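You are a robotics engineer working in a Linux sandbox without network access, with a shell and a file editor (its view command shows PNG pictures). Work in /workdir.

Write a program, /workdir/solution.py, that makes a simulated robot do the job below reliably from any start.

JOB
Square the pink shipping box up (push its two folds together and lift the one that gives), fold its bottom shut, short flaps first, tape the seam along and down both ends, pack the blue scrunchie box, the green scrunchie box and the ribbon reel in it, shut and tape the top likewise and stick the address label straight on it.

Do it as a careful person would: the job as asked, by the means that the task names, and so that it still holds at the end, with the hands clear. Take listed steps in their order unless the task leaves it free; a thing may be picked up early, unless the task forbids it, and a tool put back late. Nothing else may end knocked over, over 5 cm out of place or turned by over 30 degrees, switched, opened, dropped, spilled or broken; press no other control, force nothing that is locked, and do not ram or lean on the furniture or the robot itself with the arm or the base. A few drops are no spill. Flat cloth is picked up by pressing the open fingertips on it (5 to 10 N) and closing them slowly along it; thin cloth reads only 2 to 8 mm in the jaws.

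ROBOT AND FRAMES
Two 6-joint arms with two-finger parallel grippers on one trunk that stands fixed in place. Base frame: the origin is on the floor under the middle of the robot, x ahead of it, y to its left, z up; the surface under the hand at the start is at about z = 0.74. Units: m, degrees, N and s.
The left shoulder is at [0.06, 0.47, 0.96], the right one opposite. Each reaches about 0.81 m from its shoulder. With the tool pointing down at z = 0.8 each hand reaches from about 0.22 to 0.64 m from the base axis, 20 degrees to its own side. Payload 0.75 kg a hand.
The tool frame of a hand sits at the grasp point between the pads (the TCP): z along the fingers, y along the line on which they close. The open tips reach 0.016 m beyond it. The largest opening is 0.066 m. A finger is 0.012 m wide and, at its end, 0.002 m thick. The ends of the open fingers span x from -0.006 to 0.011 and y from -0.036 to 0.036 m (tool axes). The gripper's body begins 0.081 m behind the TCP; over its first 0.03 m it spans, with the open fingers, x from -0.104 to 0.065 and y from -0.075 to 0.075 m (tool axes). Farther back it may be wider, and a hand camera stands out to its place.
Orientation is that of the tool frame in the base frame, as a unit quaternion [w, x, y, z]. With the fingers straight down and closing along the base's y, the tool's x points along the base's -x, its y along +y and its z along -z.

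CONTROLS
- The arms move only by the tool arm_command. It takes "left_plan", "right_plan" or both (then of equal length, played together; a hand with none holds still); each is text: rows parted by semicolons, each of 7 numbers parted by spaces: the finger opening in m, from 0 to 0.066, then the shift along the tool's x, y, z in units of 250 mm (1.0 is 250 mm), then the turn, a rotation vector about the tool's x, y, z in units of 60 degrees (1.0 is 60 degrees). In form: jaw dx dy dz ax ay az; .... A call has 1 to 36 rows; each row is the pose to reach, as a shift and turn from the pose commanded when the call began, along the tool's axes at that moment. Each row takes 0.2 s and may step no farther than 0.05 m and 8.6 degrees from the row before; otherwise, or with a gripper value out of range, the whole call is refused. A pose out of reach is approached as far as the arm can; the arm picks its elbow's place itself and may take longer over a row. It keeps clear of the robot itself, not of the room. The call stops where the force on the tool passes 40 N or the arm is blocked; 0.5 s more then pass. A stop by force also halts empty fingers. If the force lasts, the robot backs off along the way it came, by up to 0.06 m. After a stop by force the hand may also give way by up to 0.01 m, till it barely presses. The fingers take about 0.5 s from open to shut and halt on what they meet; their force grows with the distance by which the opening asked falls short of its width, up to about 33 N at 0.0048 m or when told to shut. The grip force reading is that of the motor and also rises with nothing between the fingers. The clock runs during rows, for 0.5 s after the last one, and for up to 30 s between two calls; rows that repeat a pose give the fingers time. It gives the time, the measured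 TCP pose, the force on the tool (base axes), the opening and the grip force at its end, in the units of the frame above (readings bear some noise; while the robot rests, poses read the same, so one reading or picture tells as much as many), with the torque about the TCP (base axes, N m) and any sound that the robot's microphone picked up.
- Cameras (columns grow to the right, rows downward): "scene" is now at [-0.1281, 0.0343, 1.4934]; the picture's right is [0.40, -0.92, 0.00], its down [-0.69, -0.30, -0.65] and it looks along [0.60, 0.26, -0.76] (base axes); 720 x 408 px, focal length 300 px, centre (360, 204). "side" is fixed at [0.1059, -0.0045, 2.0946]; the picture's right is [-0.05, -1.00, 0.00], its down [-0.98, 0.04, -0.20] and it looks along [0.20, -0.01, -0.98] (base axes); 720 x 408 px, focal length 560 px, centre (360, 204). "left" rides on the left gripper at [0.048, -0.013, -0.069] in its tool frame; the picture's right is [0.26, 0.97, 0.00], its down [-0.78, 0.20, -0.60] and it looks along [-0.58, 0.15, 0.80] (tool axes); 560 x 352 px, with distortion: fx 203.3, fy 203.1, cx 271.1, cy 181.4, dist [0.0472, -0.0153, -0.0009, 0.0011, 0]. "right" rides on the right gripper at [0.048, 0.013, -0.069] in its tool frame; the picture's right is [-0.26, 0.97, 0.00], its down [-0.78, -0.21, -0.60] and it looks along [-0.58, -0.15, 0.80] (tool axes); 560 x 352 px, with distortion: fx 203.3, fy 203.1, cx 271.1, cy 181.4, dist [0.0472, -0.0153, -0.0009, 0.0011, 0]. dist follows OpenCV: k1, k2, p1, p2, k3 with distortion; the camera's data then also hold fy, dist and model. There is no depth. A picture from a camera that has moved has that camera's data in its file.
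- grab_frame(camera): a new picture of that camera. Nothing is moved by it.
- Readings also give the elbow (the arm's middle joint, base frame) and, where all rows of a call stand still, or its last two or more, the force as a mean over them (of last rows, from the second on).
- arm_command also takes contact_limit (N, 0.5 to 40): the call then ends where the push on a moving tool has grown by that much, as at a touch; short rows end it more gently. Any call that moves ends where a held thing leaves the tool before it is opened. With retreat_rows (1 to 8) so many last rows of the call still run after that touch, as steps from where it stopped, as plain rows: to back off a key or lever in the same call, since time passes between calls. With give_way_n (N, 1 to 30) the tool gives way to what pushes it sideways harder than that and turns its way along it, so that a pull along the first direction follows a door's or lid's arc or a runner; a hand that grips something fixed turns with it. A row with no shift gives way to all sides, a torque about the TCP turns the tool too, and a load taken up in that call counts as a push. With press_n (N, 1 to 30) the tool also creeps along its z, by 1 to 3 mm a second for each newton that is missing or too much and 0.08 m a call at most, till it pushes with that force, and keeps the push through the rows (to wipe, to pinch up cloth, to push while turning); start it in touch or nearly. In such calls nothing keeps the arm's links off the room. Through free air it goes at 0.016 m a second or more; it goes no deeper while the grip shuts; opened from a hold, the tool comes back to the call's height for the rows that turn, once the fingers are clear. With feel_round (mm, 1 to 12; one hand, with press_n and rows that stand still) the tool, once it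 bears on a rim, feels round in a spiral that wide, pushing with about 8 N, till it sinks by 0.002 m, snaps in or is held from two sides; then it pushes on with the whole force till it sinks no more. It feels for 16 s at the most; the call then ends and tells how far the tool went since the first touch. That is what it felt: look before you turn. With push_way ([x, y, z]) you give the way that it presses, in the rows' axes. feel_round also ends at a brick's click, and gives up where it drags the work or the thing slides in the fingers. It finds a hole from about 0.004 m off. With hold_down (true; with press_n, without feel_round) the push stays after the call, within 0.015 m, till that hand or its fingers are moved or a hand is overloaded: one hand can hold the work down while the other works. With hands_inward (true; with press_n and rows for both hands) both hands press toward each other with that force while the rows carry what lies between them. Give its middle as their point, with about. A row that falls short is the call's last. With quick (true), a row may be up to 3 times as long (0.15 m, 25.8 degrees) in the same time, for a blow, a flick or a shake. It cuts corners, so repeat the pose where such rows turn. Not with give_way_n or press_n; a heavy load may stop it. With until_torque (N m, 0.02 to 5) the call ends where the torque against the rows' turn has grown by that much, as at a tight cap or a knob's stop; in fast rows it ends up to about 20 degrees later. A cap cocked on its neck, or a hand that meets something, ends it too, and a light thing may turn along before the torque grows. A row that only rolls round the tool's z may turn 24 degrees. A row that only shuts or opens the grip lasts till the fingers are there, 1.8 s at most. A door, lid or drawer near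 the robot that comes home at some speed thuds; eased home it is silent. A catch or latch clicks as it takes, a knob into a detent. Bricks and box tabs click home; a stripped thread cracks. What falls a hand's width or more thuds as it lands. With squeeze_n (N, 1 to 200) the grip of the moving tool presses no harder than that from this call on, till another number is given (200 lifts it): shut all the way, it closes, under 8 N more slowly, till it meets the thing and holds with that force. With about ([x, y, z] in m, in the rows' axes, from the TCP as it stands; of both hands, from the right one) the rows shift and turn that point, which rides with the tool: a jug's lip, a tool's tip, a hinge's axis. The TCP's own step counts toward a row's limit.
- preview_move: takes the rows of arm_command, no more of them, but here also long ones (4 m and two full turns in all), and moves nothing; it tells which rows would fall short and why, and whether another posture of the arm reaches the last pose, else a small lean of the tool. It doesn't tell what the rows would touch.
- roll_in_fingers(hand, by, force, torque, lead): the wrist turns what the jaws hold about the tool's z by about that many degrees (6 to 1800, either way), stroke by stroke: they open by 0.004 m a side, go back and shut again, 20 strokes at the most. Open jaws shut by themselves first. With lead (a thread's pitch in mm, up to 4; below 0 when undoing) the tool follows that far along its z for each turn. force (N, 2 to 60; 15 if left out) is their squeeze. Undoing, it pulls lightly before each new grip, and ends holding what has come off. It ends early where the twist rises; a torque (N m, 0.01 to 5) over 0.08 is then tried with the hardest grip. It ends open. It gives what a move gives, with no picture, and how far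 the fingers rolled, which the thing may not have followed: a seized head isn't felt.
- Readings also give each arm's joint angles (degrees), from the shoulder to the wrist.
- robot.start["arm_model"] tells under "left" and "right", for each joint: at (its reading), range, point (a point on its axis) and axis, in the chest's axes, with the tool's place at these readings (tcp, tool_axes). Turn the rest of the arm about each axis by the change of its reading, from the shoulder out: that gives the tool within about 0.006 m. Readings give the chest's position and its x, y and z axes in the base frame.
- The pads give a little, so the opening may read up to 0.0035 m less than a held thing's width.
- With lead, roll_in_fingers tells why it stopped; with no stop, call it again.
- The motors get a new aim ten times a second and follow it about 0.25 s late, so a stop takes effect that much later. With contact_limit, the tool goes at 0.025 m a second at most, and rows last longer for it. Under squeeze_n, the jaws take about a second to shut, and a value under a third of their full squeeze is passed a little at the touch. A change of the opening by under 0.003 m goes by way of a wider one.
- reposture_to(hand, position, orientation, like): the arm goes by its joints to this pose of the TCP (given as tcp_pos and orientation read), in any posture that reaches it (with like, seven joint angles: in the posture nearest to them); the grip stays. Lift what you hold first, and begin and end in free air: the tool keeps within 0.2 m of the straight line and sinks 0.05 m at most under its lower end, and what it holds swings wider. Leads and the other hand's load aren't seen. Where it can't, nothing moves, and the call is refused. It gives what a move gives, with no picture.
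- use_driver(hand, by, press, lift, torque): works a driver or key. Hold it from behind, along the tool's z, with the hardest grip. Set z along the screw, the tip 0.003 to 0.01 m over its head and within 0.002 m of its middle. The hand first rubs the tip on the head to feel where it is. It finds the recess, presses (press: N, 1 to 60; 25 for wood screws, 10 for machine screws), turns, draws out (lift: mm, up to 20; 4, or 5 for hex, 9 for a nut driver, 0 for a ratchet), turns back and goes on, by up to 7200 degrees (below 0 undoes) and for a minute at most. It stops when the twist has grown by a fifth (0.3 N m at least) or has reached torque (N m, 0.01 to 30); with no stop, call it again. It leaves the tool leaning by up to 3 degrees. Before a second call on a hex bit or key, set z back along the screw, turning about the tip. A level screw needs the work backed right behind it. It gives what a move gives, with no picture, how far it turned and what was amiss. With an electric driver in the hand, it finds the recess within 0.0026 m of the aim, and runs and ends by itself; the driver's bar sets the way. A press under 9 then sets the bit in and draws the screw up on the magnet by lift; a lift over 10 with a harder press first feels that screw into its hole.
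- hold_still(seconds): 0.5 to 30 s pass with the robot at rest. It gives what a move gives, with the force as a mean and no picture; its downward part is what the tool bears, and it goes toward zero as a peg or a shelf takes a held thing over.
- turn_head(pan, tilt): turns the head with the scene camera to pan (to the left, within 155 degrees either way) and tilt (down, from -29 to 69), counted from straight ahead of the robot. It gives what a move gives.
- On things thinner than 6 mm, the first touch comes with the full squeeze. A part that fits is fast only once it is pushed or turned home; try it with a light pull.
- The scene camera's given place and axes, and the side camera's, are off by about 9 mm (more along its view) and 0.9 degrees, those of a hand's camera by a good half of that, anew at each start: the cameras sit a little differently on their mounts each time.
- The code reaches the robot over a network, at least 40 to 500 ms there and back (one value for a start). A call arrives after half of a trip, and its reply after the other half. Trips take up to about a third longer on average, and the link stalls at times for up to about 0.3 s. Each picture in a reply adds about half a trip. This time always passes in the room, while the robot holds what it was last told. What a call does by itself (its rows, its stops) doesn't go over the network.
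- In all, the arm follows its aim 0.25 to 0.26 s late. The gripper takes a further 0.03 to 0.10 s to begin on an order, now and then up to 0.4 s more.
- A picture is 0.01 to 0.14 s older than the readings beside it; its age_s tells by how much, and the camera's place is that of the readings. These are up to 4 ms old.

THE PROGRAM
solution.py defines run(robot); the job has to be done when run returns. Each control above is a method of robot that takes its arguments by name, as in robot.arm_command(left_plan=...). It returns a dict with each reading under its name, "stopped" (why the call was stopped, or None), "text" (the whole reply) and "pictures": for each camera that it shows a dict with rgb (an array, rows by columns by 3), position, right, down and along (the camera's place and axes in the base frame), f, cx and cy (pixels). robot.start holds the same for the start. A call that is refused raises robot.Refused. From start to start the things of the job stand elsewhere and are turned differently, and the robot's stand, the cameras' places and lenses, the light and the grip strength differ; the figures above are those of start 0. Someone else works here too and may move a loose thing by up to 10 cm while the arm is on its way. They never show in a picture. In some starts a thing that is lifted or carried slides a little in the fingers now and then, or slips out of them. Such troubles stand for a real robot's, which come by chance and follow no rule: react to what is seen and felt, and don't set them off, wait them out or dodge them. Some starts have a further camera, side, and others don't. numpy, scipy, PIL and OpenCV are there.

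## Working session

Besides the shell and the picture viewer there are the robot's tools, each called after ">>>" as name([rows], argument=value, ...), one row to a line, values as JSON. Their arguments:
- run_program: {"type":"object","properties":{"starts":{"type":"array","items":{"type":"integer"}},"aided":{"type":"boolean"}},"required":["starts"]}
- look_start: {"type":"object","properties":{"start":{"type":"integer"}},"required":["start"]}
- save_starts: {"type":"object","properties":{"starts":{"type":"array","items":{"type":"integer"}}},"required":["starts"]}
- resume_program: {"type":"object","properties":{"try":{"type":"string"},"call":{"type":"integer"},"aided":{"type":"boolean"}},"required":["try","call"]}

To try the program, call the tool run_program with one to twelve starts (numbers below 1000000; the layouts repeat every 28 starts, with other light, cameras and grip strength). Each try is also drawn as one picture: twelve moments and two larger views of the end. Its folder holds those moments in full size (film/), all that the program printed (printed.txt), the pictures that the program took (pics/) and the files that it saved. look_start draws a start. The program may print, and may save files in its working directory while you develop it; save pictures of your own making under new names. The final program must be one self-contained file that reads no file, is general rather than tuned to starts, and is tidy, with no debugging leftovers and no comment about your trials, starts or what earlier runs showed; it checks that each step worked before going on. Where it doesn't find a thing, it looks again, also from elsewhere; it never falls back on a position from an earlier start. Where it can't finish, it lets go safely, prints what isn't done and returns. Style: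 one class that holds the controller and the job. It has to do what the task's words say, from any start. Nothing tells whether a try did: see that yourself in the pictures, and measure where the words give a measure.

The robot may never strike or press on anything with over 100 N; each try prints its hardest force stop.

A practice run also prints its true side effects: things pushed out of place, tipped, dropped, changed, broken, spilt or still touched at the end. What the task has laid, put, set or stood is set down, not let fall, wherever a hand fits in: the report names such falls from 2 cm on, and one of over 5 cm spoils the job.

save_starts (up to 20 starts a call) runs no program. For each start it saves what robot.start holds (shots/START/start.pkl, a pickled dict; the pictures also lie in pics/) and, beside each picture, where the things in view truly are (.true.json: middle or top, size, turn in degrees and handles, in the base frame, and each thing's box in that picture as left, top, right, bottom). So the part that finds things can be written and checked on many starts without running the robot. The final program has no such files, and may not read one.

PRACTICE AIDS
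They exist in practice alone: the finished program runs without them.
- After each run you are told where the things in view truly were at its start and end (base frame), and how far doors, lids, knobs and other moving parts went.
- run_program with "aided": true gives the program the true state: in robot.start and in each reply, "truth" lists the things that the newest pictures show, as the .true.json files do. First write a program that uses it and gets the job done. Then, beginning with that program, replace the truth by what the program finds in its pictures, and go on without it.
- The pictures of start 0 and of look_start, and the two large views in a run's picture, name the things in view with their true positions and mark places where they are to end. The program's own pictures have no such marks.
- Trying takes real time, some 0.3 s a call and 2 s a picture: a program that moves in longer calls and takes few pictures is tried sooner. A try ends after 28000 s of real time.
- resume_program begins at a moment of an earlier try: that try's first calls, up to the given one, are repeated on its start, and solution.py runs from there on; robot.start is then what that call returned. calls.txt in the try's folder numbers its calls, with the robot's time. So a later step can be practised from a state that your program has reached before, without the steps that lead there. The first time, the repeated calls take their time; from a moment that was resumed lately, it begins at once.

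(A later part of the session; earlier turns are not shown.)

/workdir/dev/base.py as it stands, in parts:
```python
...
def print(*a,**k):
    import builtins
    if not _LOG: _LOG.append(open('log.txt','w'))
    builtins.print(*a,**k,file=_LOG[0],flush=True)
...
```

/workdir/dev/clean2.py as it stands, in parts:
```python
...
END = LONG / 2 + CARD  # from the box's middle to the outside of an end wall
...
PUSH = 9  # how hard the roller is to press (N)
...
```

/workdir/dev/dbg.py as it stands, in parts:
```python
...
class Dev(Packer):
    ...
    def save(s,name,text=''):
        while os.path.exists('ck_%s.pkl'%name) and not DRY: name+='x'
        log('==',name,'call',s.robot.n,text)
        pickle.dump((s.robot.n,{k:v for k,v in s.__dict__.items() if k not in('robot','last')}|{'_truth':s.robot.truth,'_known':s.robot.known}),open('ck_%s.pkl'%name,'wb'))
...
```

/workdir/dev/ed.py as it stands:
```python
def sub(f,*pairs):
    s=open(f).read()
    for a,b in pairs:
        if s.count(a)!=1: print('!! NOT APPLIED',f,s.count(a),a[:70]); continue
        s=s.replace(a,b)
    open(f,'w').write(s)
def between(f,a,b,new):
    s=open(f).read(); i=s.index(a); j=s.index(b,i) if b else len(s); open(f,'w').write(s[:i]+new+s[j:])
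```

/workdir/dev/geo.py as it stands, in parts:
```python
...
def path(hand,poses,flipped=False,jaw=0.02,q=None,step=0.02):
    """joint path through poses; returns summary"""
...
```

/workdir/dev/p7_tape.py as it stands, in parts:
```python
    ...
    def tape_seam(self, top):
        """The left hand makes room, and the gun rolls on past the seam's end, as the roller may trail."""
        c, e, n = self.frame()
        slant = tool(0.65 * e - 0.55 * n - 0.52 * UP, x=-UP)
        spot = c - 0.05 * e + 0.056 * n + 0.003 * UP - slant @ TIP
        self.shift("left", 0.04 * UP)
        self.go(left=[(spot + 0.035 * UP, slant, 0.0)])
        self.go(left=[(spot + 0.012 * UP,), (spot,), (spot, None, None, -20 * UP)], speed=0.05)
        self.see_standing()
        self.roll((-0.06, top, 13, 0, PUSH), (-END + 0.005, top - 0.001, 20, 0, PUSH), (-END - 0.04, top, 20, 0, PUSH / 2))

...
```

View /workdir/tmp/a.png

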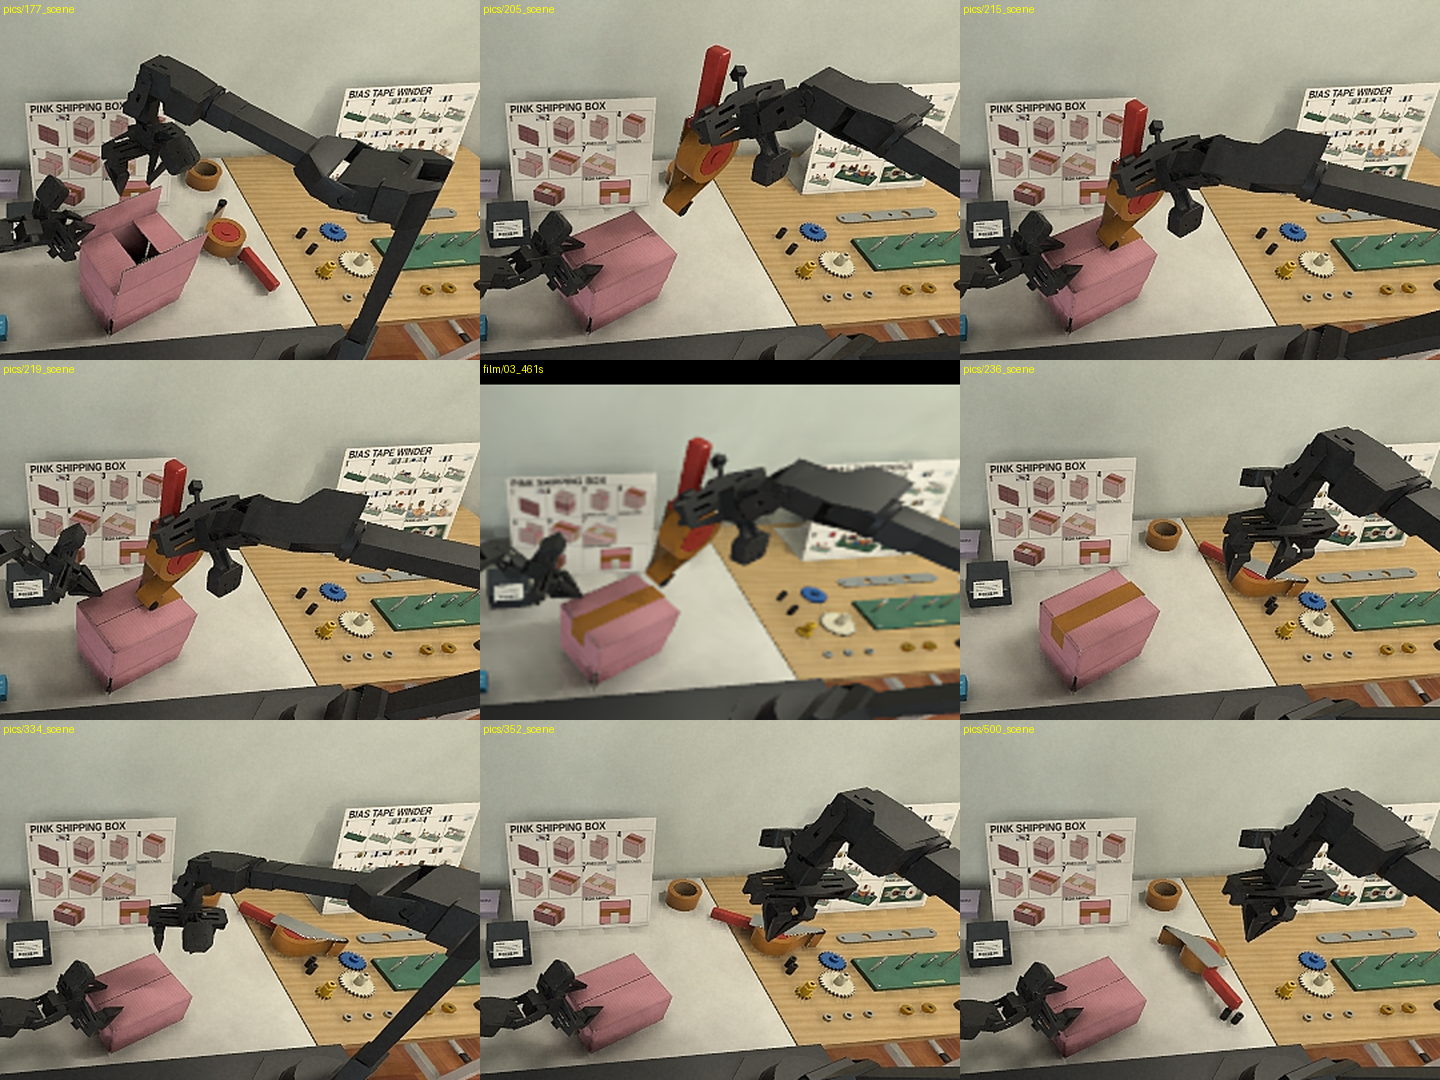

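```bash
cd /workdir; python3 - <<'E'
from PIL import Image, ImageDraw
import glob,os,re
rows=[]
for s in (336,347):
    d=f'/workdir/runs/098_start{s}/pics/'
    fs=sorted(os.path.basename(f) for f in glob.glob(d+'*.png'))
    # tape checks: left, right, then scene, scene
    for i,f in enumerate(fs):
        if i>40 and f.endswith('left.png') and i+3<len(fs) and fs[i+1].endswith('right.png') and fs[i+2].endswith('scene.png') and fs[i+3].endswith('scene.png') and int(fs[i+3][:3])-int(fs[i+2][:3])==1:
            rows.append((s,d,f,fs[i+1],fs[i+3]))
print([(r[0],r[2]) for r in rows])
W,H=350,220
out=Image.new('RGB',(4*W,H*((2*len(rows)+3)//4)))
for k,(s,d,l,r,c) in enumerate(rows):
    for j,f in enumerate((l,c)):
        im=Image.open(d+f).convert('RGB')
        im=im.crop((300,110,500,236)) if j else im.crop((100,20,460,246))
        im=im.resize((W,H),Image.LANCZOS); ImageDraw.Draw(im).text((3,3),f'{s} {f}',fill='yellow')
        n=2*k+j; out.paste(im,(n%4*W,n//4*H))
out.save('/workdir/tmp/a.png')
W,H=350,250
ss=[329,330,333,334,335,336,338,341,343,347,349]
out=Image.new('RGB',(4*W,3*H))
for k,s in enumerate(ss):
    f=sorted(glob.glob(f'/workdir/runs/098_start{s}/pics/*scene.png'))[-1]
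    im=Image.open(f).convert('RGB').crop((290,110,470,239)).resize((W,H),Image.LANCZOS); ImageDraw.Draw(im).text((3,3),f'{s} {os.path.basename(f)}',fill='yellow')
    out.paste(im,(k%4*W,k//4*H))
out.save('/workdir/tmp/b.png')
E
for s in 331 334; do echo $s; awk '$1>=54 && $1<=96' runs/098_start$s/calls.txt | sed 's/ s arm_command/a/;s/ s grab_frame/g/' | tr '\n' ';'; echo; done
```

```text
[(336, '188_left.png'), (336, '233_left.png'), (336, '380_left.png'), (347, '211_left.png'), (347, '258_left.png'), (347, '399_left.png'), (347, '448_left.png'), (347, '492_left.png')]
331
54 123.7g;55 123.9g;56 128.8a;57 129.0g;58 129.2g;59 132.1a;60 134.5a;61 136.8a;62 140.7a;63 143.0a;64 147.6 s hold_still;65 150.1a;66 151.6a;67 152.5 s reposture_to;68 153.4 s reposture_to;69 156.8a;70 157.0g;71 158.0a;72 158.2g;73 164.8a;74 164.9g;75 166.1a;76 168.4a;77 170.2a;78 171.6a;79 175.1a;80 177.0a;81 178.7a;82 179.9a;83 185.1a;84 185.3g;85 185.5g;86 187.9a;87 189.1a;88 192.0a;89 195.9a;90 198.3a;91 200.2a;92 202.1a;93 203.0 s reposture_to;94 203.9 s reposture_to;95 208.0a;96 208.3g;
334
54 120.7g;55 121.8a;56 124.2a;57 126.0a;58 127.4a;59 129.2a;60 131.0a;61 132.2a;62 133.4a;63 138.4a;64 138.5g;65 138.6g;66 143.4a;67 143.5g;68 143.6g;69 148.5a;70 148.6g;71 148.7g;72 151.0a;73 152.0a;74 154.4a;75 158.2a;76 160.4a;77 165.0 s hold_still;78 167.5a;79 168.8a;80 169.7 s reposture_to;81 170.5 s reposture_to;82 173.9a;83 174.0g;84 174.9a;85 175.0g;86 181.1a;87 181.2g;88 181.3g;89 183.7a;90 185.1a;91 187.5a;92 191.3a;93 193.7a;94 198.3 s hold_still;95 200.7a;96 202.1a;
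```

View /workdir/tmp/a.png

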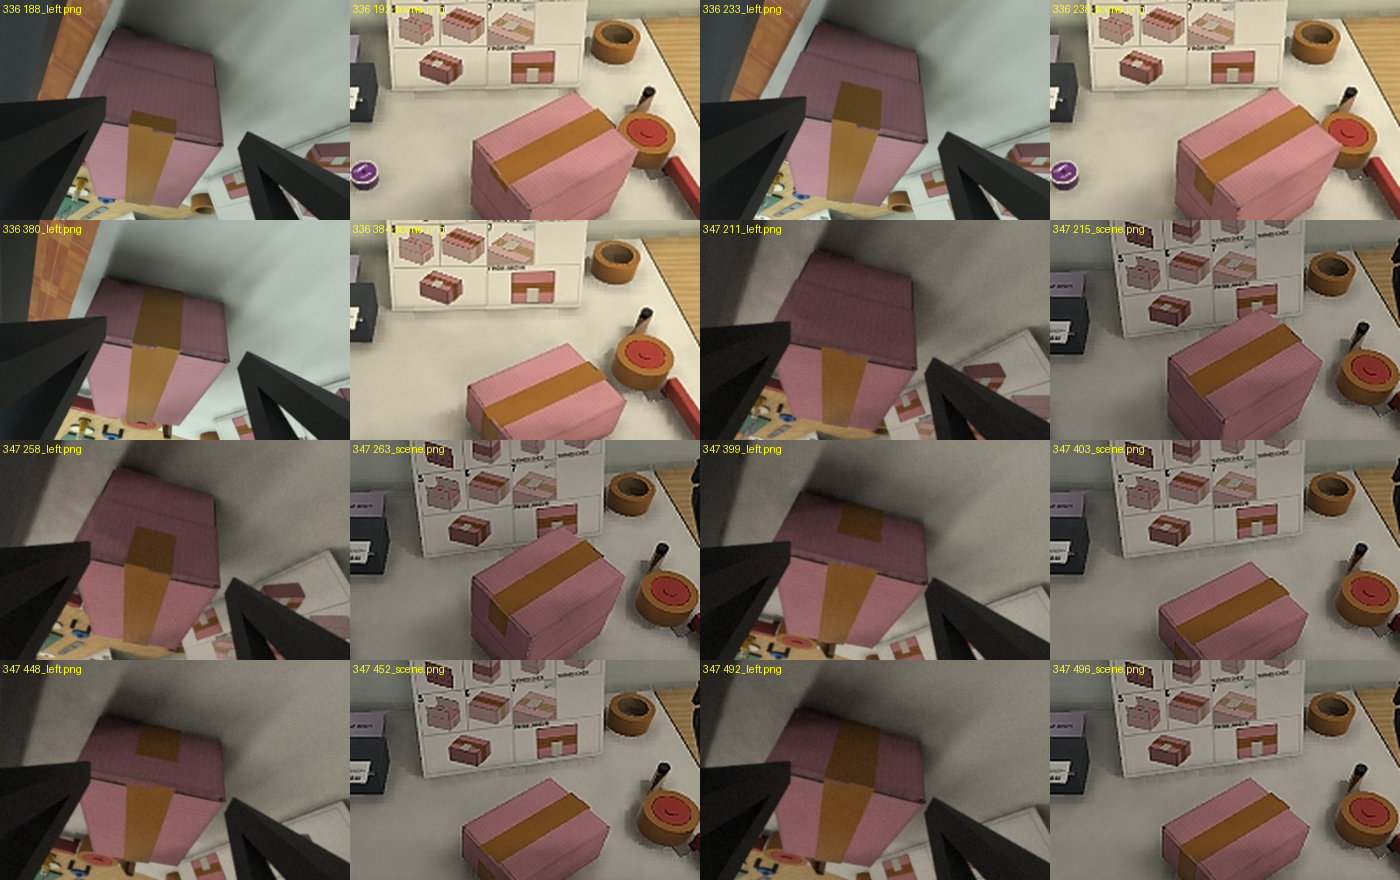

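View /workdir/tmp/b.png

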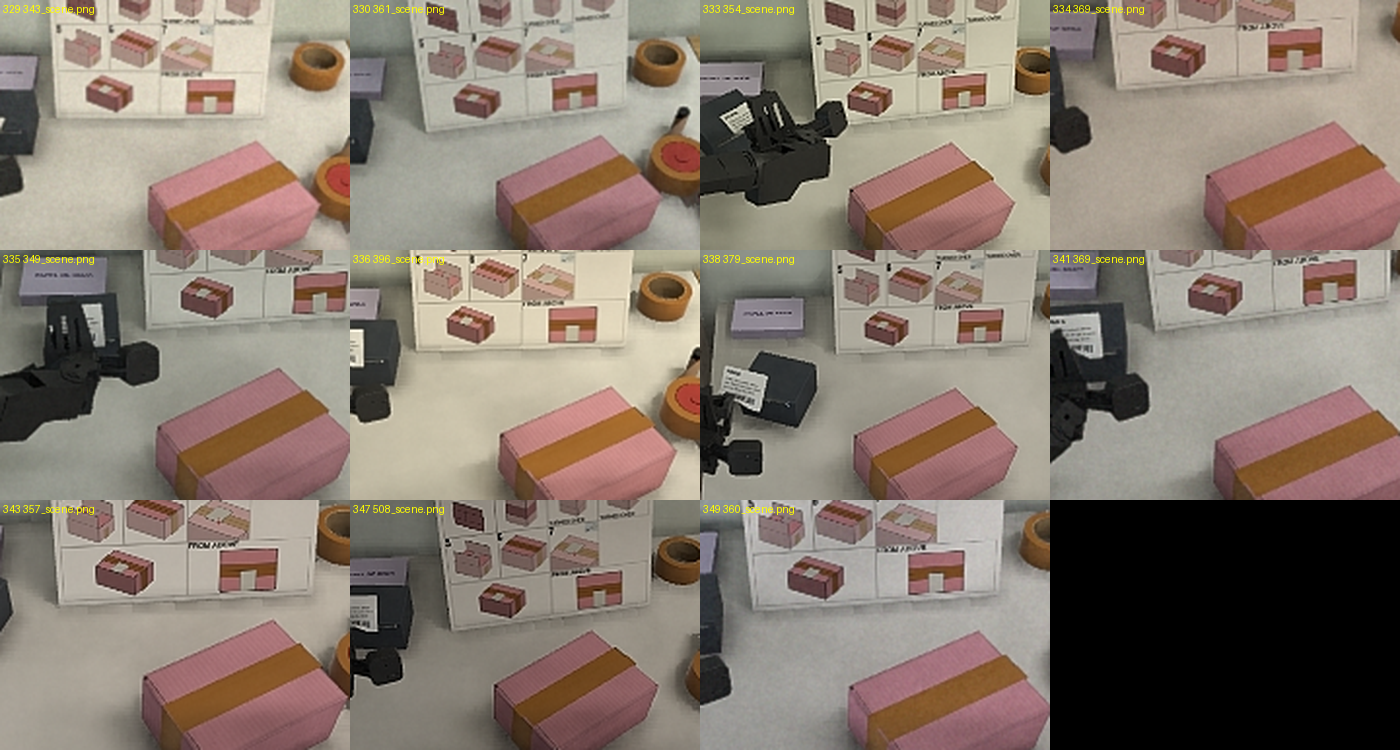

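```bash
cd /workdir; cat dev/f8.py; for s in runs/095_start* runs/097_start*; do echo "$s: $(cat $s/printed.txt | grep -a 'Try\|Stopped' | cut -c1-60 | tr '\n' '|')"; done
```

```text
from ed import *
sub('p5_open.py',
('agree.mean() < 0.3 or','agree.mean() < 0.18 or'),
('for gap in (0.012, -0.008)','for gap in (0.013, -0.01)'),
('''        push, height = ((15, 0.005), (20, 0.0035), (22, 0.006))[attempt % 3]
''','''        push, height, aside = ((15, 0.005, 0.011), (20, 0.0035, 0.014), (22, 0.006, 0.014))[attempt % 3]
'''),
('''        self.bring(*self.fold_poses(self.things["flat box"], (0.05, 0.05), (0.01, 0.01)))
        if not self.sees_flat(HANDS):
            raise Failed("the flat box is no longer where it was")
        flat = self.things["flat box"]
        e = heading(flat[2])
        self.both([self.fold_poses(flat, (over, over), (0.007, 0.009)) for over in (0.015, -0.005)], speed=0.04)
        heights = vec(-0.005, self.short("right")[2] - 0.005 + height)

        def poses(gap, push, angle=0.0):
            left, right = self.fold_poses(flat, heights, (0.007, gap), angle)
            return (*left, 0.0, 0.6 * push * e), (*right, 0.0, -push * e)

        self.both([poses(0.009, 0), poses(0.005, 0)], speed=0.03)
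        heights[1] -= self.short("right")[2]
        self.both([poses(-0.009, 0), poses(-0.009, push)], speed=0.03)
''','''        was = self.things["flat box"]
        self.bring(*self.fold_poses(was, (0.05, 0.05), (0.01, 0.01)))
        if not self.sees_flat(HANDS):
            raise Failed("the flat box is no longer where it was")
        flat = self.things["flat box"]
        flat = (flat + was) / 2 if np.linalg.norm(flat[:2] - was[:2]) < 0.009 else flat
        e = heading(flat[2])
        self.both([self.fold_poses(flat, (over, over), (aside, aside)) for over in (0.015, -0.005)], speed=0.04)
        heights = vec(-0.005, self.short("right")[2] - 0.005 + height)
        against = -aside - 0.002  # the right fingers push the box up to the left ones

        def poses(gap, push, angle=0.0):
            left, right = self.fold_poses(flat, heights, (aside, gap), angle)
            return (*left, 0.0, 0.6 * push * e), (*right, 0.0, -push * e)

        self.both([poses(aside, 0), poses(0.006, 0)], speed=0.03)
        heights[1] -= self.short("right")[2]
        self.both([poses(against, 0), poses(against, push)], speed=0.03)
'''),
('[poses(-0.009, push, angle) for','[poses(against, push, angle) for'),
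('[poses(-0.009, 4), poses(0.009, 0)]','[poses(against, 4), poses(aside, 0)]'),
('[poses(-0.009, 8, angle) for','[poses(against, 8, angle) for'),
('flat[:2] - 0.075 * e[:2]), flat[2], 26)','flat[:2] - (0.068 + aside) * e[:2]), flat[2], 26)'))
sub('p7_tape.py',
('return self.roll((wall, -0.002, 10, -PUSH))','return self.roll((wall - 0.002, -0.01, 10, -PUSH), (wall - 0.002, -0.001, 10, -PUSH))'),
('''        """Lifts the roller over the right rim, measures the gun and the box anew, as the push may have moved them,
        and rolls halfway along the seam with the gun so upright that pressing draws the roller on."""''',
'''        """Lifts the roller over the right rim and rolls halfway along the seam, with the gun so upright that pressing
        draws the roller on. Gives the height at which it bears well on the flaps."""'''),
('''        self.see_held_gun()
        self.see_standing()
        for spot''','''        self.see_standing()
        for spot'''),
('self.lags(spot, top) < 0.008','self.lags(spot, top) < 0.01'),
('''        if not self.roll((0.028, top, 8, 0, PUSH)) or self.lags(0.028, top) > 0.016 or self.see_standing() > 0.025:
            raise Failed("the roller does not lay the tape along the seam")
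''','''        top = min(top, self.roller()[1] - 0.003)
        laid = self.roll((spot, top, 8, 0, PUSH + 2), (0.028, top, 8, 0, PUSH + 2))
        if not laid or self.lags(0.028, top) > 0.014 or self.see_standing() > 0.025:
            raise Failed("the roller does not lay the tape along the seam")
        return top
'''),
('''(-END - 0.022, -0.005, 68))
        whole = "snap" not in self.heard
        for wall in -END + vec(-0.003, 0.007, 0.016):
            if self.roll((wall, -0.006, 76), (wall, -0.006, 76, PUSH), (wall, -0.018, 74, PUSH), (wall, -0.03, 71, PUSH),
                         (wall, -0.039, 68, PUSH), (wall - 0.006, -0.039, 67)):
                break
            self.roll((-END - 0.022, -0.035, 66), (-END - 0.022, -0.002, 68))
''','''(-END - 0.022, -0.008, 68))
        whole = "snap" not in self.heard
        wall, high = -END - 0.003, -0.009
        for _ in range(3):
            laid = self.roll((wall, high, 76), (wall, high, 76, PUSH), (wall, high / 2 - 0.015, 74, PUSH), (wall, -0.03, 71, PUSH),
                             (wall, -0.039, 68, PUSH), (wall - 0.006, -0.039, 67))
            on_rim = self.roller()[1] > -0.03
            if laid and not on_rim:
                break
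            wall, high = (wall, high - 0.008) if on_rim else (wall + 0.0095, high)
            self.roll((-END - 0.022, -0.035, 66), (-END - 0.022, high + 0.004, 68))
'''),
('''        """With the left hand holding the flaps: takes the gun and lays the strip's right half."""''',
'''        """With the left hand holding the flaps: takes the gun and lays the strip's right half (see tape_over_rim)."""'''),
('            self.tape_over_rim(top)\n','            return self.tape_over_rim(top)\n'),
('''        top = 0.006 - 0.002 * attempt
        self.persist(partial(self.begin_tape, top), ["right"])
''','''        top = self.persist(partial(self.begin_tape, 0.006 - 0.002 * attempt), ["right"])
'''))
runs/095_start280: Try 1: the tape gun did not stay in the right hand, or it me|Try 1: the box does not look as it should.|Try 2: the box does not look as it should.|Try 3: the box does not look as it should.|Try 4: the box does not look as it should.|Stopped, as the box does not look as it should. Not done: ta|
runs/095_start281: 
runs/095_start283: 
runs/095_start284: Try 1: the green box is no longer where it was.|
runs/095_start285: 
runs/095_start286: 
runs/095_start287: Try 1: a long flap jams.|Try 1: the left hand cannot reach [ 0.326 -0.21   0.874].|Try 2: the left hand cannot reach [ 0.327 -0.212  0.874].|Try 3: the left hand cannot reach [ 0.33  -0.212  0.876].|
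runs/095_start288: 
runs/095_start290: 
runs/095_start293: Try 1: the green box is no longer where it was.|Try 2: the green box is no longer where it was.|Try 3: the green box is no longer where it was.|Try 4: the green box is no longer where it was.|Stopped, as the green box is no longer where it was. Not don|
runs/095_start294: 
runs/095_start304: 
runs/097_start198: Try 1: no tape is seen on the left end.|Try 2: the tape tore on the way.|
runs/097_start280: Try 1: the fingers missed a long flap.|
runs/097_start310: Try 1: the flat box is no longer where it was.|Try 2: the flat box is no longer where it was.|Try 3: the flat box is no longer where it was.|
runs/097_start317: Try 1: no tape is seen on the seam.|
runs/097_start319: Try 1: the flat box's fold does not give.|Try 2: the flat box is no longer where it was.|Try 3: the flat box's fold does not give.|
runs/097_start320: 
runs/097_start323: 
runs/097_start324: Try 1: the green box did not stay in the left hand, or it me|Try 1: the fingers missed the reel.|
runs/097_start325: 
runs/097_start326: 
runs/097_start327: 
runs/097_start328: 
```

```bash
cd /workdir; for s in 336 347; do echo $s; awk '{d=$2-t; t=$2; c=($4=="arm_command")?"":substr($4,1,1); printf "%s:%.1f%s ", $1,d,c}' runs/098_start$s/calls.txt | tr ' ' '\n' | awk -F: -v s=$s '(s==336 && (($1>=150&&$1<=178)||($1>=195&&$1<=215)))||(s==347&&(($1>=165&&$1<=196)||($1>=212&&$1<=236)||($1>=335&&$1<=365)))' | tr '\n' ' '; echo; done; grep -a "pushed\|lifted\|raised" runs/097_start{198,280,317,320,323,324}/log.txt | cut -c1-150; sed -n '/def roll_note/,/^$/p' dev/dbg.py
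```

```text
336
150:6.3 151:4.3 152:2.0 153:6.3 154:2.9 155:1.1 156:2.3 157:0.9r 158:6.8 159:0.1g 160:0.3g 161:4.1 162:0.1g 163:0.3g 164:1.0 165:0.2g 166:4.8 167:2.7 168:1.7 169:3.9 170:0.2g 171:1.6 172:1.4 173:2.0 174:2.6 175:6.8 176:0.1g 177:1.5 178:0.2g 195:4.2 196:1.9 197:6.3 198:2.9 199:1.0 200:2.0 201:6.5 202:0.2g 203:0.2g 204:4.5 205:0.1g 206:0.3g 207:0.3g 208:7.3 209:0.1g 210:1.8 211:2.5 212:5.9 213:6.1 214:1.7 215:3.5 
347
165:7.1 166:5.5 167:3.3 168:1.8 169:3.5 170:2.2 171:3.6 172:2.5 173:6.1 174:4.2 175:2.0 176:7.9 177:2.8 178:1.0 179:1.8 180:6.5 181:0.1g 182:0.2g 183:3.9 184:0.1g 185:0.2g 186:0.9 187:0.1g 188:5.2 189:2.6 190:1.6 191:4.7 192:0.1g 193:1.5 194:1.4 195:1.4 196:2.5 212:0.1g 213:7.1 214:5.4 215:3.2 216:1.9 217:3.4 218:6.6 219:4.2 220:1.9 221:7.9 222:2.8 223:1.1 224:1.8 225:6.8 226:0.1g 227:0.2g 228:4.3 229:0.1g 230:0.3g 231:0.2g 232:7.3 233:0.2g 234:1.7 235:2.2 236:6.2 335:3.0 336:1.4 337:1.6 338:0.1g 339:2.8 340:2.9 341:0.1g 342:2.1 343:2.0 344:2.7 345:0.1g 346:7.2 347:5.4 348:3.2 349:1.8 350:3.4 351:2.3 352:3.6 353:2.4 354:6.1 355:4.2 356:1.6 357:7.6 358:2.8 359:1.1 360:1.8 361:6.2 362:0.1g 363:0.2g 364:4.3 365:0.1g 
runs/097_start198/log.txt:   #89 pushed t186 short [1 -3 4] [-0 -4 -1] BOX [0.405 -0.140 0.745] yaw -82.0 tilt 2 Lw=2
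runs/097_start198/log.txt:   #90 lifted 9.3 t190 short [1 -3 4] [3 -0 8] BOX [0.406 -0.141 0.745] yaw -81.0 tilt 2 Lw=30.1
runs/097_start198/log.txt:   #92 raised t196 short [-1 -1 5] [-2 6 5] BOX [0.404 -0.140 0.747] yaw -81.0 tilt 2 Lw=74.3
runs/097_start198/log.txt:   #428 lifted 4.1 e [1 3 -1] w0.3 ([0.509, 0.076, 0.822], -24.0, 9, [0.817, 0.828]) ([0.556, 0.05], -115.0) -65.0
runs/097_start280/log.txt:   #53 pushed t127 short [0 -1 5] [4 -2 2] BOX [0.368 -0.071 0.742] yaw -80.0 tilt 0 Lw=2.3
runs/097_start280/log.txt:   #54 lifted 10.7 t130 short [1 -1 5] [1 2 6] BOX [0.368 -0.072 0.742] yaw -80.0 tilt 0 Lw=29.2
runs/097_start280/log.txt:   #56 raised t137 short [1 -1 5] [-2 8 4] BOX [0.368 -0.074 0.746] yaw -80.0 tilt 0 Lw=73.6
runs/097_start280/log.txt:   #328 lifted 0.5 e [-0 2 -6] w0.3 ([0.59, 0.163, 0.818], -7.0, 0, [0.815, 0.821]) ([0.642, 0.157], -97.0) -67.0
runs/097_start280/log.txt:   #330 lifted 0.3 e [-1 2 -5] w0.3 ([0.59, 0.163, 0.818], -7.0, 0, [0.815, 0.821]) ([0.642, 0.157], -97.0) -67.0
runs/097_start280/log.txt:   #332 lifted 2.2 e [-1 2 -4] w0.3 ([0.589, 0.163, 0.819], -7.0, 6, [0.815, 0.823]) ([0.642, 0.157], -97.0) -67.0
runs/097_start317/log.txt:   #68 pushed t160 short [1 -1 5] [-1 -3 0] BOX [0.378 -0.059 0.742] yaw -75.0 tilt 0 Lw=2
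runs/097_start317/log.txt:   #69 lifted 10.5 t164 short [2 -3 5] [3 1 7] BOX [0.380 -0.061 0.742] yaw -75.0 tilt 0 Lw=29.2
runs/097_start317/log.txt:   #71 raised t172 short [1 -2 6] [-2 7 5] BOX [0.379 -0.062 0.746] yaw -75.0 tilt 0 Lw=73.8
runs/097_start317/log.txt:   #356 lifted 5.6 e [0 -0 0] w0.4 ([0.571, 0.105, 0.829], 28.0, 52, [0.805, 0.854]) ([0.624, 0.132], -62.0) -65.0
runs/097_start320/log.txt:   #74 pushed t163 short [2 -3 6] [3 -5 0] BOX [0.396 -0.117 0.742] yaw -78.0 tilt 0 Lw=2.1
runs/097_start320/log.txt:   #75 lifted 10.1 t167 short [3 -3 6] [2 -2 6] BOX [0.396 -0.118 0.742] yaw -78.0 tilt 0 Lw=28.9
runs/097_start320/log.txt:   #77 raised t174 short [2 -3 6] [-3 7 4] BOX [0.397 -0.120 0.745] yaw -77.0 tilt 1 Lw=75.7
runs/097_start320/log.txt:   #319 lifted 4.5 e [1 2 -2] w0.3 ([0.524, 0.085, 0.827], 1.0, 47, [0.805, 0.849]) ([0.583, 0.082], -90.0) -68.0
runs/097_start323/log.txt:   #82 pushed t198 short [4 -2 7] [2 -5 1] BOX [0.397 -0.113 0.742] yaw -79.0 tilt 0 Lb=0.2 Lw=2
runs/097_start323/log.txt:   #83 lifted 10.4 t202 short [4 -2 7] [3 -1 6] BOX [0.397 -0.113 0.742] yaw -79.0 tilt 0 Lb=0.2 Lw=28.4
runs/097_start323/log.txt:   #85 raised t209 short [2 -1 7] [-3 9 4] BOX [0.395 -0.113 0.745] yaw -79.0 tilt 0 Lb=0.2 Lw=74.5
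runs/097_start323/log.txt:   #324 lifted 6.2 e [1 -1 1] w0.1 ([0.527, 0.12, 0.829], 12.0, 37, [0.811, 0.848]) ([0.582, 0.13], -78.0) -66.0
runs/097_start324/log.txt:   #104 pushed t239 short [3 -3 5] [1 -5 0] BOX [0.372 -0.116 0.742] yaw -80.0 tilt 0 Lw=2
runs/097_start324/log.txt:   #105 lifted 10.0 t243 short [3 -4 5] [1 -2 5] BOX [0.372 -0.117 0.742] yaw -80.0 tilt 0 Lw=28.1
runs/097_start324/log.txt:   #107 raised t250 short [2 -2 6] [-2 7 3] BOX [0.371 -0.117 0.745] yaw -79.0 tilt 1 Lw=74.1
runs/097_start324/log.txt:   #375 lifted 10.3 e [-1 1 1] w0.2 ([0.538, 0.023, 0.83], 19.0, 49, [0.807, 0.853]) ([0.596, 0.039], -71.0) -66.0
    def roll_note(s): s.G('L%s'%f0(1e3*s.short('left')))
    def G(s,tag=''):
        g=s.T('red tape gun'); t=s.tbox(); c,e,n=s.frame(); P=s.here('right'); m=np.array([e,n,UP])@(P[0]+P[1]@s.contact['right']-c-0.003*UP); o=''
        if g and t and g.get('handles'):
            F=np.array([t[1],t[2],UP]); ctr=F@(vec(*g['centre'])-t[0]*(1,1,0)-s.rim()*UP-0.003*UP); d=F@(vec(*g['centre'])-g['handles'][0])
            lean=np.degrees(np.arctan2(d[0],-d[2]))-10.8; u=vec(sin(lean),0,-cos(lean)); v=vec(cos(lean),0,sin(lean)); um=np.array([e,n,UP])@P[1]@s.gun_axes[:,0]
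            sk=d[1]/np.linalg.norm(d); o='true %s lean %.0f/%.0f tilt %d box %.0f,%.0f,%.0f sk %.1f'%(f0(1e3*(ctr+0.141*u-0.051*v)),lean,np.degrees(np.arctan2(um[0],-um[2])),g['tilt'],1e3*e@(t[0]-c),1e3*n@(t[0]-c),wrap(t[3]-s.box[2],180),np.degrees(sk))
        log('   #%d'%s.robot.n,tag,'at',f0(1e3*m[::2]),o,'w%.1f'%(1e3*s.width('right')),' '.join(re.findall(r'heard:(.*)',s.last['text'])).replace('rip,','r').replace('rip','r'))
    def items_note(s):
        t=s.tbox()
        if t: log('   items',*('%s %s %.0f/%.0f'%(x['name'][:3],f0(1e3*np.array([t[1],t[2],UP])@(x['centre']-t[0]*(1,1,0))),wrap(x['yaw']-t[3]-90,180),x['tilt']) for x in s.robot.truth if x['name'] in('scrunchie box','ribbon reel') and np.linalg.norm(x['centre']-t[0])<0.12))
    def label_note(s,tag):
        t=s.T('address label'); u=s.T('label feeder'); b=s.tbox()
        log('   #%d'%s.robot.n,tag,'e',f0(1e3*s.short('left')),'w%.1f'%(1e3*s.width('left')),t and (t['centre'],wrap(t['yaw']+90,180),t['tilt'],t['foot_top_z']),u and (u['centre'][:2],u['yaw']),b and b[3])
    def persist(s,step,hands=HANDS,tries=4):
        def logged(k):
            try: return step(k)
            except Failed as ex:
                import traceback; log('FAILED #%d t%.0f'%(s.robot.n,s.last['t']),ex,' < '.join('%s:%d'%(f.name,f.lineno) for f in traceback.extract_tb(ex.__traceback__)[:0:-1][:3])); s.snap('scene')
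                if DRY: raise RuntimeError
                raise
        return Packer.persist(s,logged,hands,min(tries,TRIES))
    def do(s,a=0,b=99):
        if not a: s.last=s.robot.turn_head(pan=-5,tilt=52); s.park(*HANDS)
        for k,(name,step) in list(enumerate(s.steps()))[a:b]:
            s.persist(step); s.save('s%d'%(k+1),'%s t%.0f'%(name,s.last['t']))
            if not k: s.err()
TRIES=3
def begin(robot,ck=None):
    s=Dev(Counted(robot))
    if ck:
        n,d=pickle.load(open('/workdir/runs/%s/ck_%s.pkl'%ck,'rb')); s.robot.n=n; s.__dict__.update(d); s.flaps=vec(*s.flaps); s.robot.known=d['_known']|s.robot.known
    return s
```

```bash
cd /workdir; for s in 198 280 317 320 323 324 325 326 327 328; do echo "== $s"; grep -a " at \[" runs/097_start$s/log.txt | awk '{ if (match($0,/at \[[-0-9]+ [-0-9]+\]/)) { split(substr($0,RSTART+4,RLENGTH-5),a," "); if (a[1]<-100) print } }' | sed 's/L\[[^]]*\] //; s/tilt.*sk [-0-9.]* //; s/^ *//' | cut -c1-95; done; grep -a "lifted [-0-9.]* t" runs/09[67]*/log.txt | awk '{printf "%s ", $4}'
```

```text
== 198
#178 at [-150 2] true [-148 6 5] lean 20/19 w22.0  r r r r
#179 at [-132 -7] true [-133 5 -6] lean 67/67 w22.0 
#180 at [-117 -42] true [-126 13 -42] lean 66/66 w22.0  r r
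#312 at [-152 -1] true [-147 1 5] lean 21/19 w22.0  r r r r
#313 at [-133 -6] true [-134 5 -1] lean 68/67 w22.0 
#314 at [-117 -25] true [-113 5 5] lean 79/69 w24.0  r
#357 at [-153 -1] true [-161 2 2] lean 17/19 w22.0  r r r r
#358 at [-133 -8] true [-140 3 -12] lean 65/67 w22.0 
#359 at [-115 -46] true [-133 -0 -64] lean 60/67 w23.0  r
#404 at [-148 -6] true [-156 -1 -4] lean 18/20 w22.0  r r r r
#405 at [-131 -8] true [-137 3 -12] lean 66/68 w22.0 
#406 at [-115 -44] true [-136 -2 -64] lean 59/67 w23.2  r
== 280
#139 at [-150 1] true [-148 8 5] lean 19/19 w21.8  r r r r
#140 at [-131 -9] true [-133 12 -7] lean 66/66 w21.8 
#141 at [-116 -40] true [-127 17 -43] lean 65/66 w21.8  r
#304 at [-152 1] true [-154 4 5] lean 18/19 w21.8  r r r r
#305 at [-134 -8] true [-138 6 -8] lean 66/67 w21.8 
#306 at [-119 -41] true [-126 4 -46] lean 63/66 w22.1  r r
== 317
#154 at [-151 -1] true [-152 -6 1] lean 20/20 w22.0  r r r r
#155 at [-131 -6] true [-136 -4 -7] lean 68/67 w22.0 
#156 at [-116 -45] true [-127 -2 -50] lean 65/67 w22.0  r r
#287 at [-152 1] true [-152 -4 5] lean 20/19 w22.0  snap, r r r r
#288 at [-134 -6] true [-138 -2 -6] lean 68/67 w22.0 
#289 at [-118 -42] true [-127 -4 -48] lean 65/66 w22.3  r r
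#332 at [-148 -4] true [-149 -7 -1] lean 21/20 w22.0  r r r r
#333 at [-131 -4] true [-136 -3 -6] lean 68/68 w22.0 
#334 at [-117 -43] true [-130 -2 -47] lean 66/66 w22.0  r r
== 320
#160 at [-150 -2] true [-155 -2 -4] lean 18/20 w21.9  r r r r
#161 at [-131 -10] true [-132 -14 -17] lean 66/67 w21.9 
#162 at [-116 -42] true [-129 -2 -57] lean 62/67 w22.4  r r
#292 at [-147 -2] true [-147 1 0] lean 20/20 w21.9  r r r r
#293 at [-128 -9] true [-130 3 -11] lean 67/67 w21.9 
#294 at [-114 -44] true [-126 2 -58] lean 61/67 w22.7  r r
== 323
#168 at [-150 -0] true [-150 -2 0] lean 19/20 w21.8  r r r r
#169 at [-131 -9] true [-130 -3 -11] lean 66/67 w21.8 
#170 at [-114 -46] true [-124 -2 -60] lean 61/67 w22.7  r r
#300 at [-150 0] true [-148 -0 4] lean 19/19 w21.8  r r r r
#301 at [-132 -11] true [-133 1 -9] lean 66/67 w21.8 
#302 at [-114 -45] true [-125 3 -50] lean 64/67 w22.3  r r
== 324
#191 at [-152 0] true [-148 4 5] lean 19/19 w21.8  r r r r
#192 at [-133 -7] true [-132 5 -3] lean 67/67 w21.8 
#193 at [-118 -42] true [-127 4 -49] lean 62/67 w22.6  r r
#349 at [-150 -1] true [-150 1 4] lean 19/20 w21.8  r r r r
#350 at [-132 -6] true [-134 4 -3] lean 67/67 w21.8 
#351 at [-122 -33] true [-131 4 -32] lean 65/67 w21.6 
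#352 at [-132 -3] true [-143 8 -5] lean 65/67 w21.8 
#353 at [-106 -43] true [-128 4 -57] lean 59/67 w23.0  r r snap, r
== 325
#163 at [-153 1] true [-154 2 6] lean 19/19 w21.8  r r r r
#164 at [-134 -7] true [-137 -7 -7] lean 66/67 w21.8 
#165 at [-118 -40] true [-130 4 -41] lean 65/66 w21.8  r r
#295 at [-152 3] true [-154 3 4] lean 18/19 w21.8  r r r r
#296 at [-135 -10] true [-138 2 -14] lean 65/66 w21.8 
#297 at [-120 -41] true [-133 5 -50] lean 63/66 w22.1  r r
== 326
#160 at [-151 0] true [-150 -0 4] lean 19/19 w21.8  r r r r
#161 at [-131 -7] true [-132 -8 -6] lean 67/68 w21.8 
#162 at [-119 -40] true [-131 4 -45] lean 63/66 w21.8  r r
#292 at [-149 1] true [-147 -1 5] lean 19/19 w21.8  r r r r
#293 at [-134 -6] true [-134 -1 -4] lean 66/67 w21.8 
#294 at [-118 -41] true [-129 6 -40] lean 65/66 w21.8  r r
== 327
#169 at [-149 -3] true [-152 1 0] lean 18/20 w22.0  r r r r
#170 at [-131 -8] true [-133 -2 -9] lean 66/67 w22.0 
#171 at [-114 -41] true [-131 11 -51] lean 63/67 w22.0  r r
#301 at [-149 -1] true [-146 -0 3] lean 20/20 w22.0  r r r r
#302 at [-132 -8] true [-131 1 -6] lean 68/67 w22.0 
#303 at [-117 -43] true [-128 6 -40] lean 67/67 w22.0  r r
== 328
#171 at [-150 -1] true [-156 -0 5] lean 19/20 w21.8  r r r r
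#172 at [-130 -9] true [-140 1 -8] lean 67/67 w21.8 
#173 at [-117 -42] true [-131 3 -48] lean 64/67 w22.1  r r
#302 at [-149 -3] true [-153 -1 2] lean 20/20 w21.8  r r r r
#303 at [-129 -9] true [-137 1 -8] lean 68/68 w21.8 
#304 at [-114 -45] true [-122 0 -45] lean 67/67 w21.8  r
10.4 11.1 13.3 11.1 9.3 10.7 10.5 0.7 0.2 10.1 10.4 10.0 9.6 11.5 10.1 9.6 
```

```bash
cd /workdir/dev; cat > f10.py <<'E'
from ed import sub
sub('p7_tape.py',
('(-END - 0.022, -0.008, 68))','(-END - 0.022, -0.005, 68))'),
('wall, high = -END - 0.003, -0.009','wall, high = -END - 0.003, -0.006'),
('(-END - 0.04, top, 20, 0, PUSH / 2))','(-END - 0.04, max(top, 0.004), 20, 0, PUSH / 2))'))
E
python3 f10.py; cd /workdir; ls runs/098_start334/pics | grep png | sed -n 22,48p | tr '\n' ' '; python3 - <<'E'
from PIL import Image, ImageDraw
import glob,os
def near(s,kind,lo,hi): return [f for f in sorted(glob.glob(f'/workdir/runs/098_start{s}/pics/*_{kind}.png')) if lo<=int(os.path.basename(f)[:3])<=hi]
fs=near(331,'left',73,73)+near(331,'right',74,74)+near(331,'scene',89,89)+near(331,'left',105,105)+near(331,'right',106,106)+near(331,'scene',119,119)
l=near(334,'left',80,100); r=near(334,'right',80,100); c=near(334,'scene',90,110)
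print(l,r,c)
a=[f for f in l if int(os.path.basename(f)[:3])<int(os.path.basename(c[0])[:3])][-1]; b=[f for f in r if int(os.path.basename(f)[:3])<int(os.path.basename(c[0])[:3])][-1]
fs+=[a,b,c[0]]
W,H=460,290
out=Image.new('RGB',(3*W,3*H))
for k,f in enumerate(fs):
    im=Image.open(f).convert('RGB')
    if 'scene' in f: im=im.crop((270,120,510,271))
    im=im.resize((W,H),Image.LANCZOS); ImageDraw.Draw(im).text((3,3),f[-26:],fill='yellow'); out.paste(im,(k%3*W,k//3*H))
out.save('/workdir/tmp/a.png')
E
```

```text
050_scene.png 051_scene.png 055_right.png 069_left.png 081_left.png 082_right.png 084_left.png 085_right.png 088_left.png 089_right.png 103_scene.png 105_scene.png 107_left.png 108_right.png 120_scene.png 122_scene.png 123_right.png 131_scene.png 133_scene.png 134_left.png 135_right.png 143_scene.png 144_left.png 145_right.png 155_scene.png 162_scene.png 163_right.png ['/workdir/runs/098_start334/pics/081_left.png', '/workdir/runs/098_start334/pics/084_left.png', '/workdir/runs/098_start334/pics/088_left.png'] ['/workdir/runs/098_start334/pics/082_right.png', '/workdir/runs/098_start334/pics/085_right.png', '/workdir/runs/098_start334/pics/089_right.png'] ['/workdir/runs/098_start334/pics/103_scene.png', '/workdir/runs/098_start334/pics/105_scene.png']
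```

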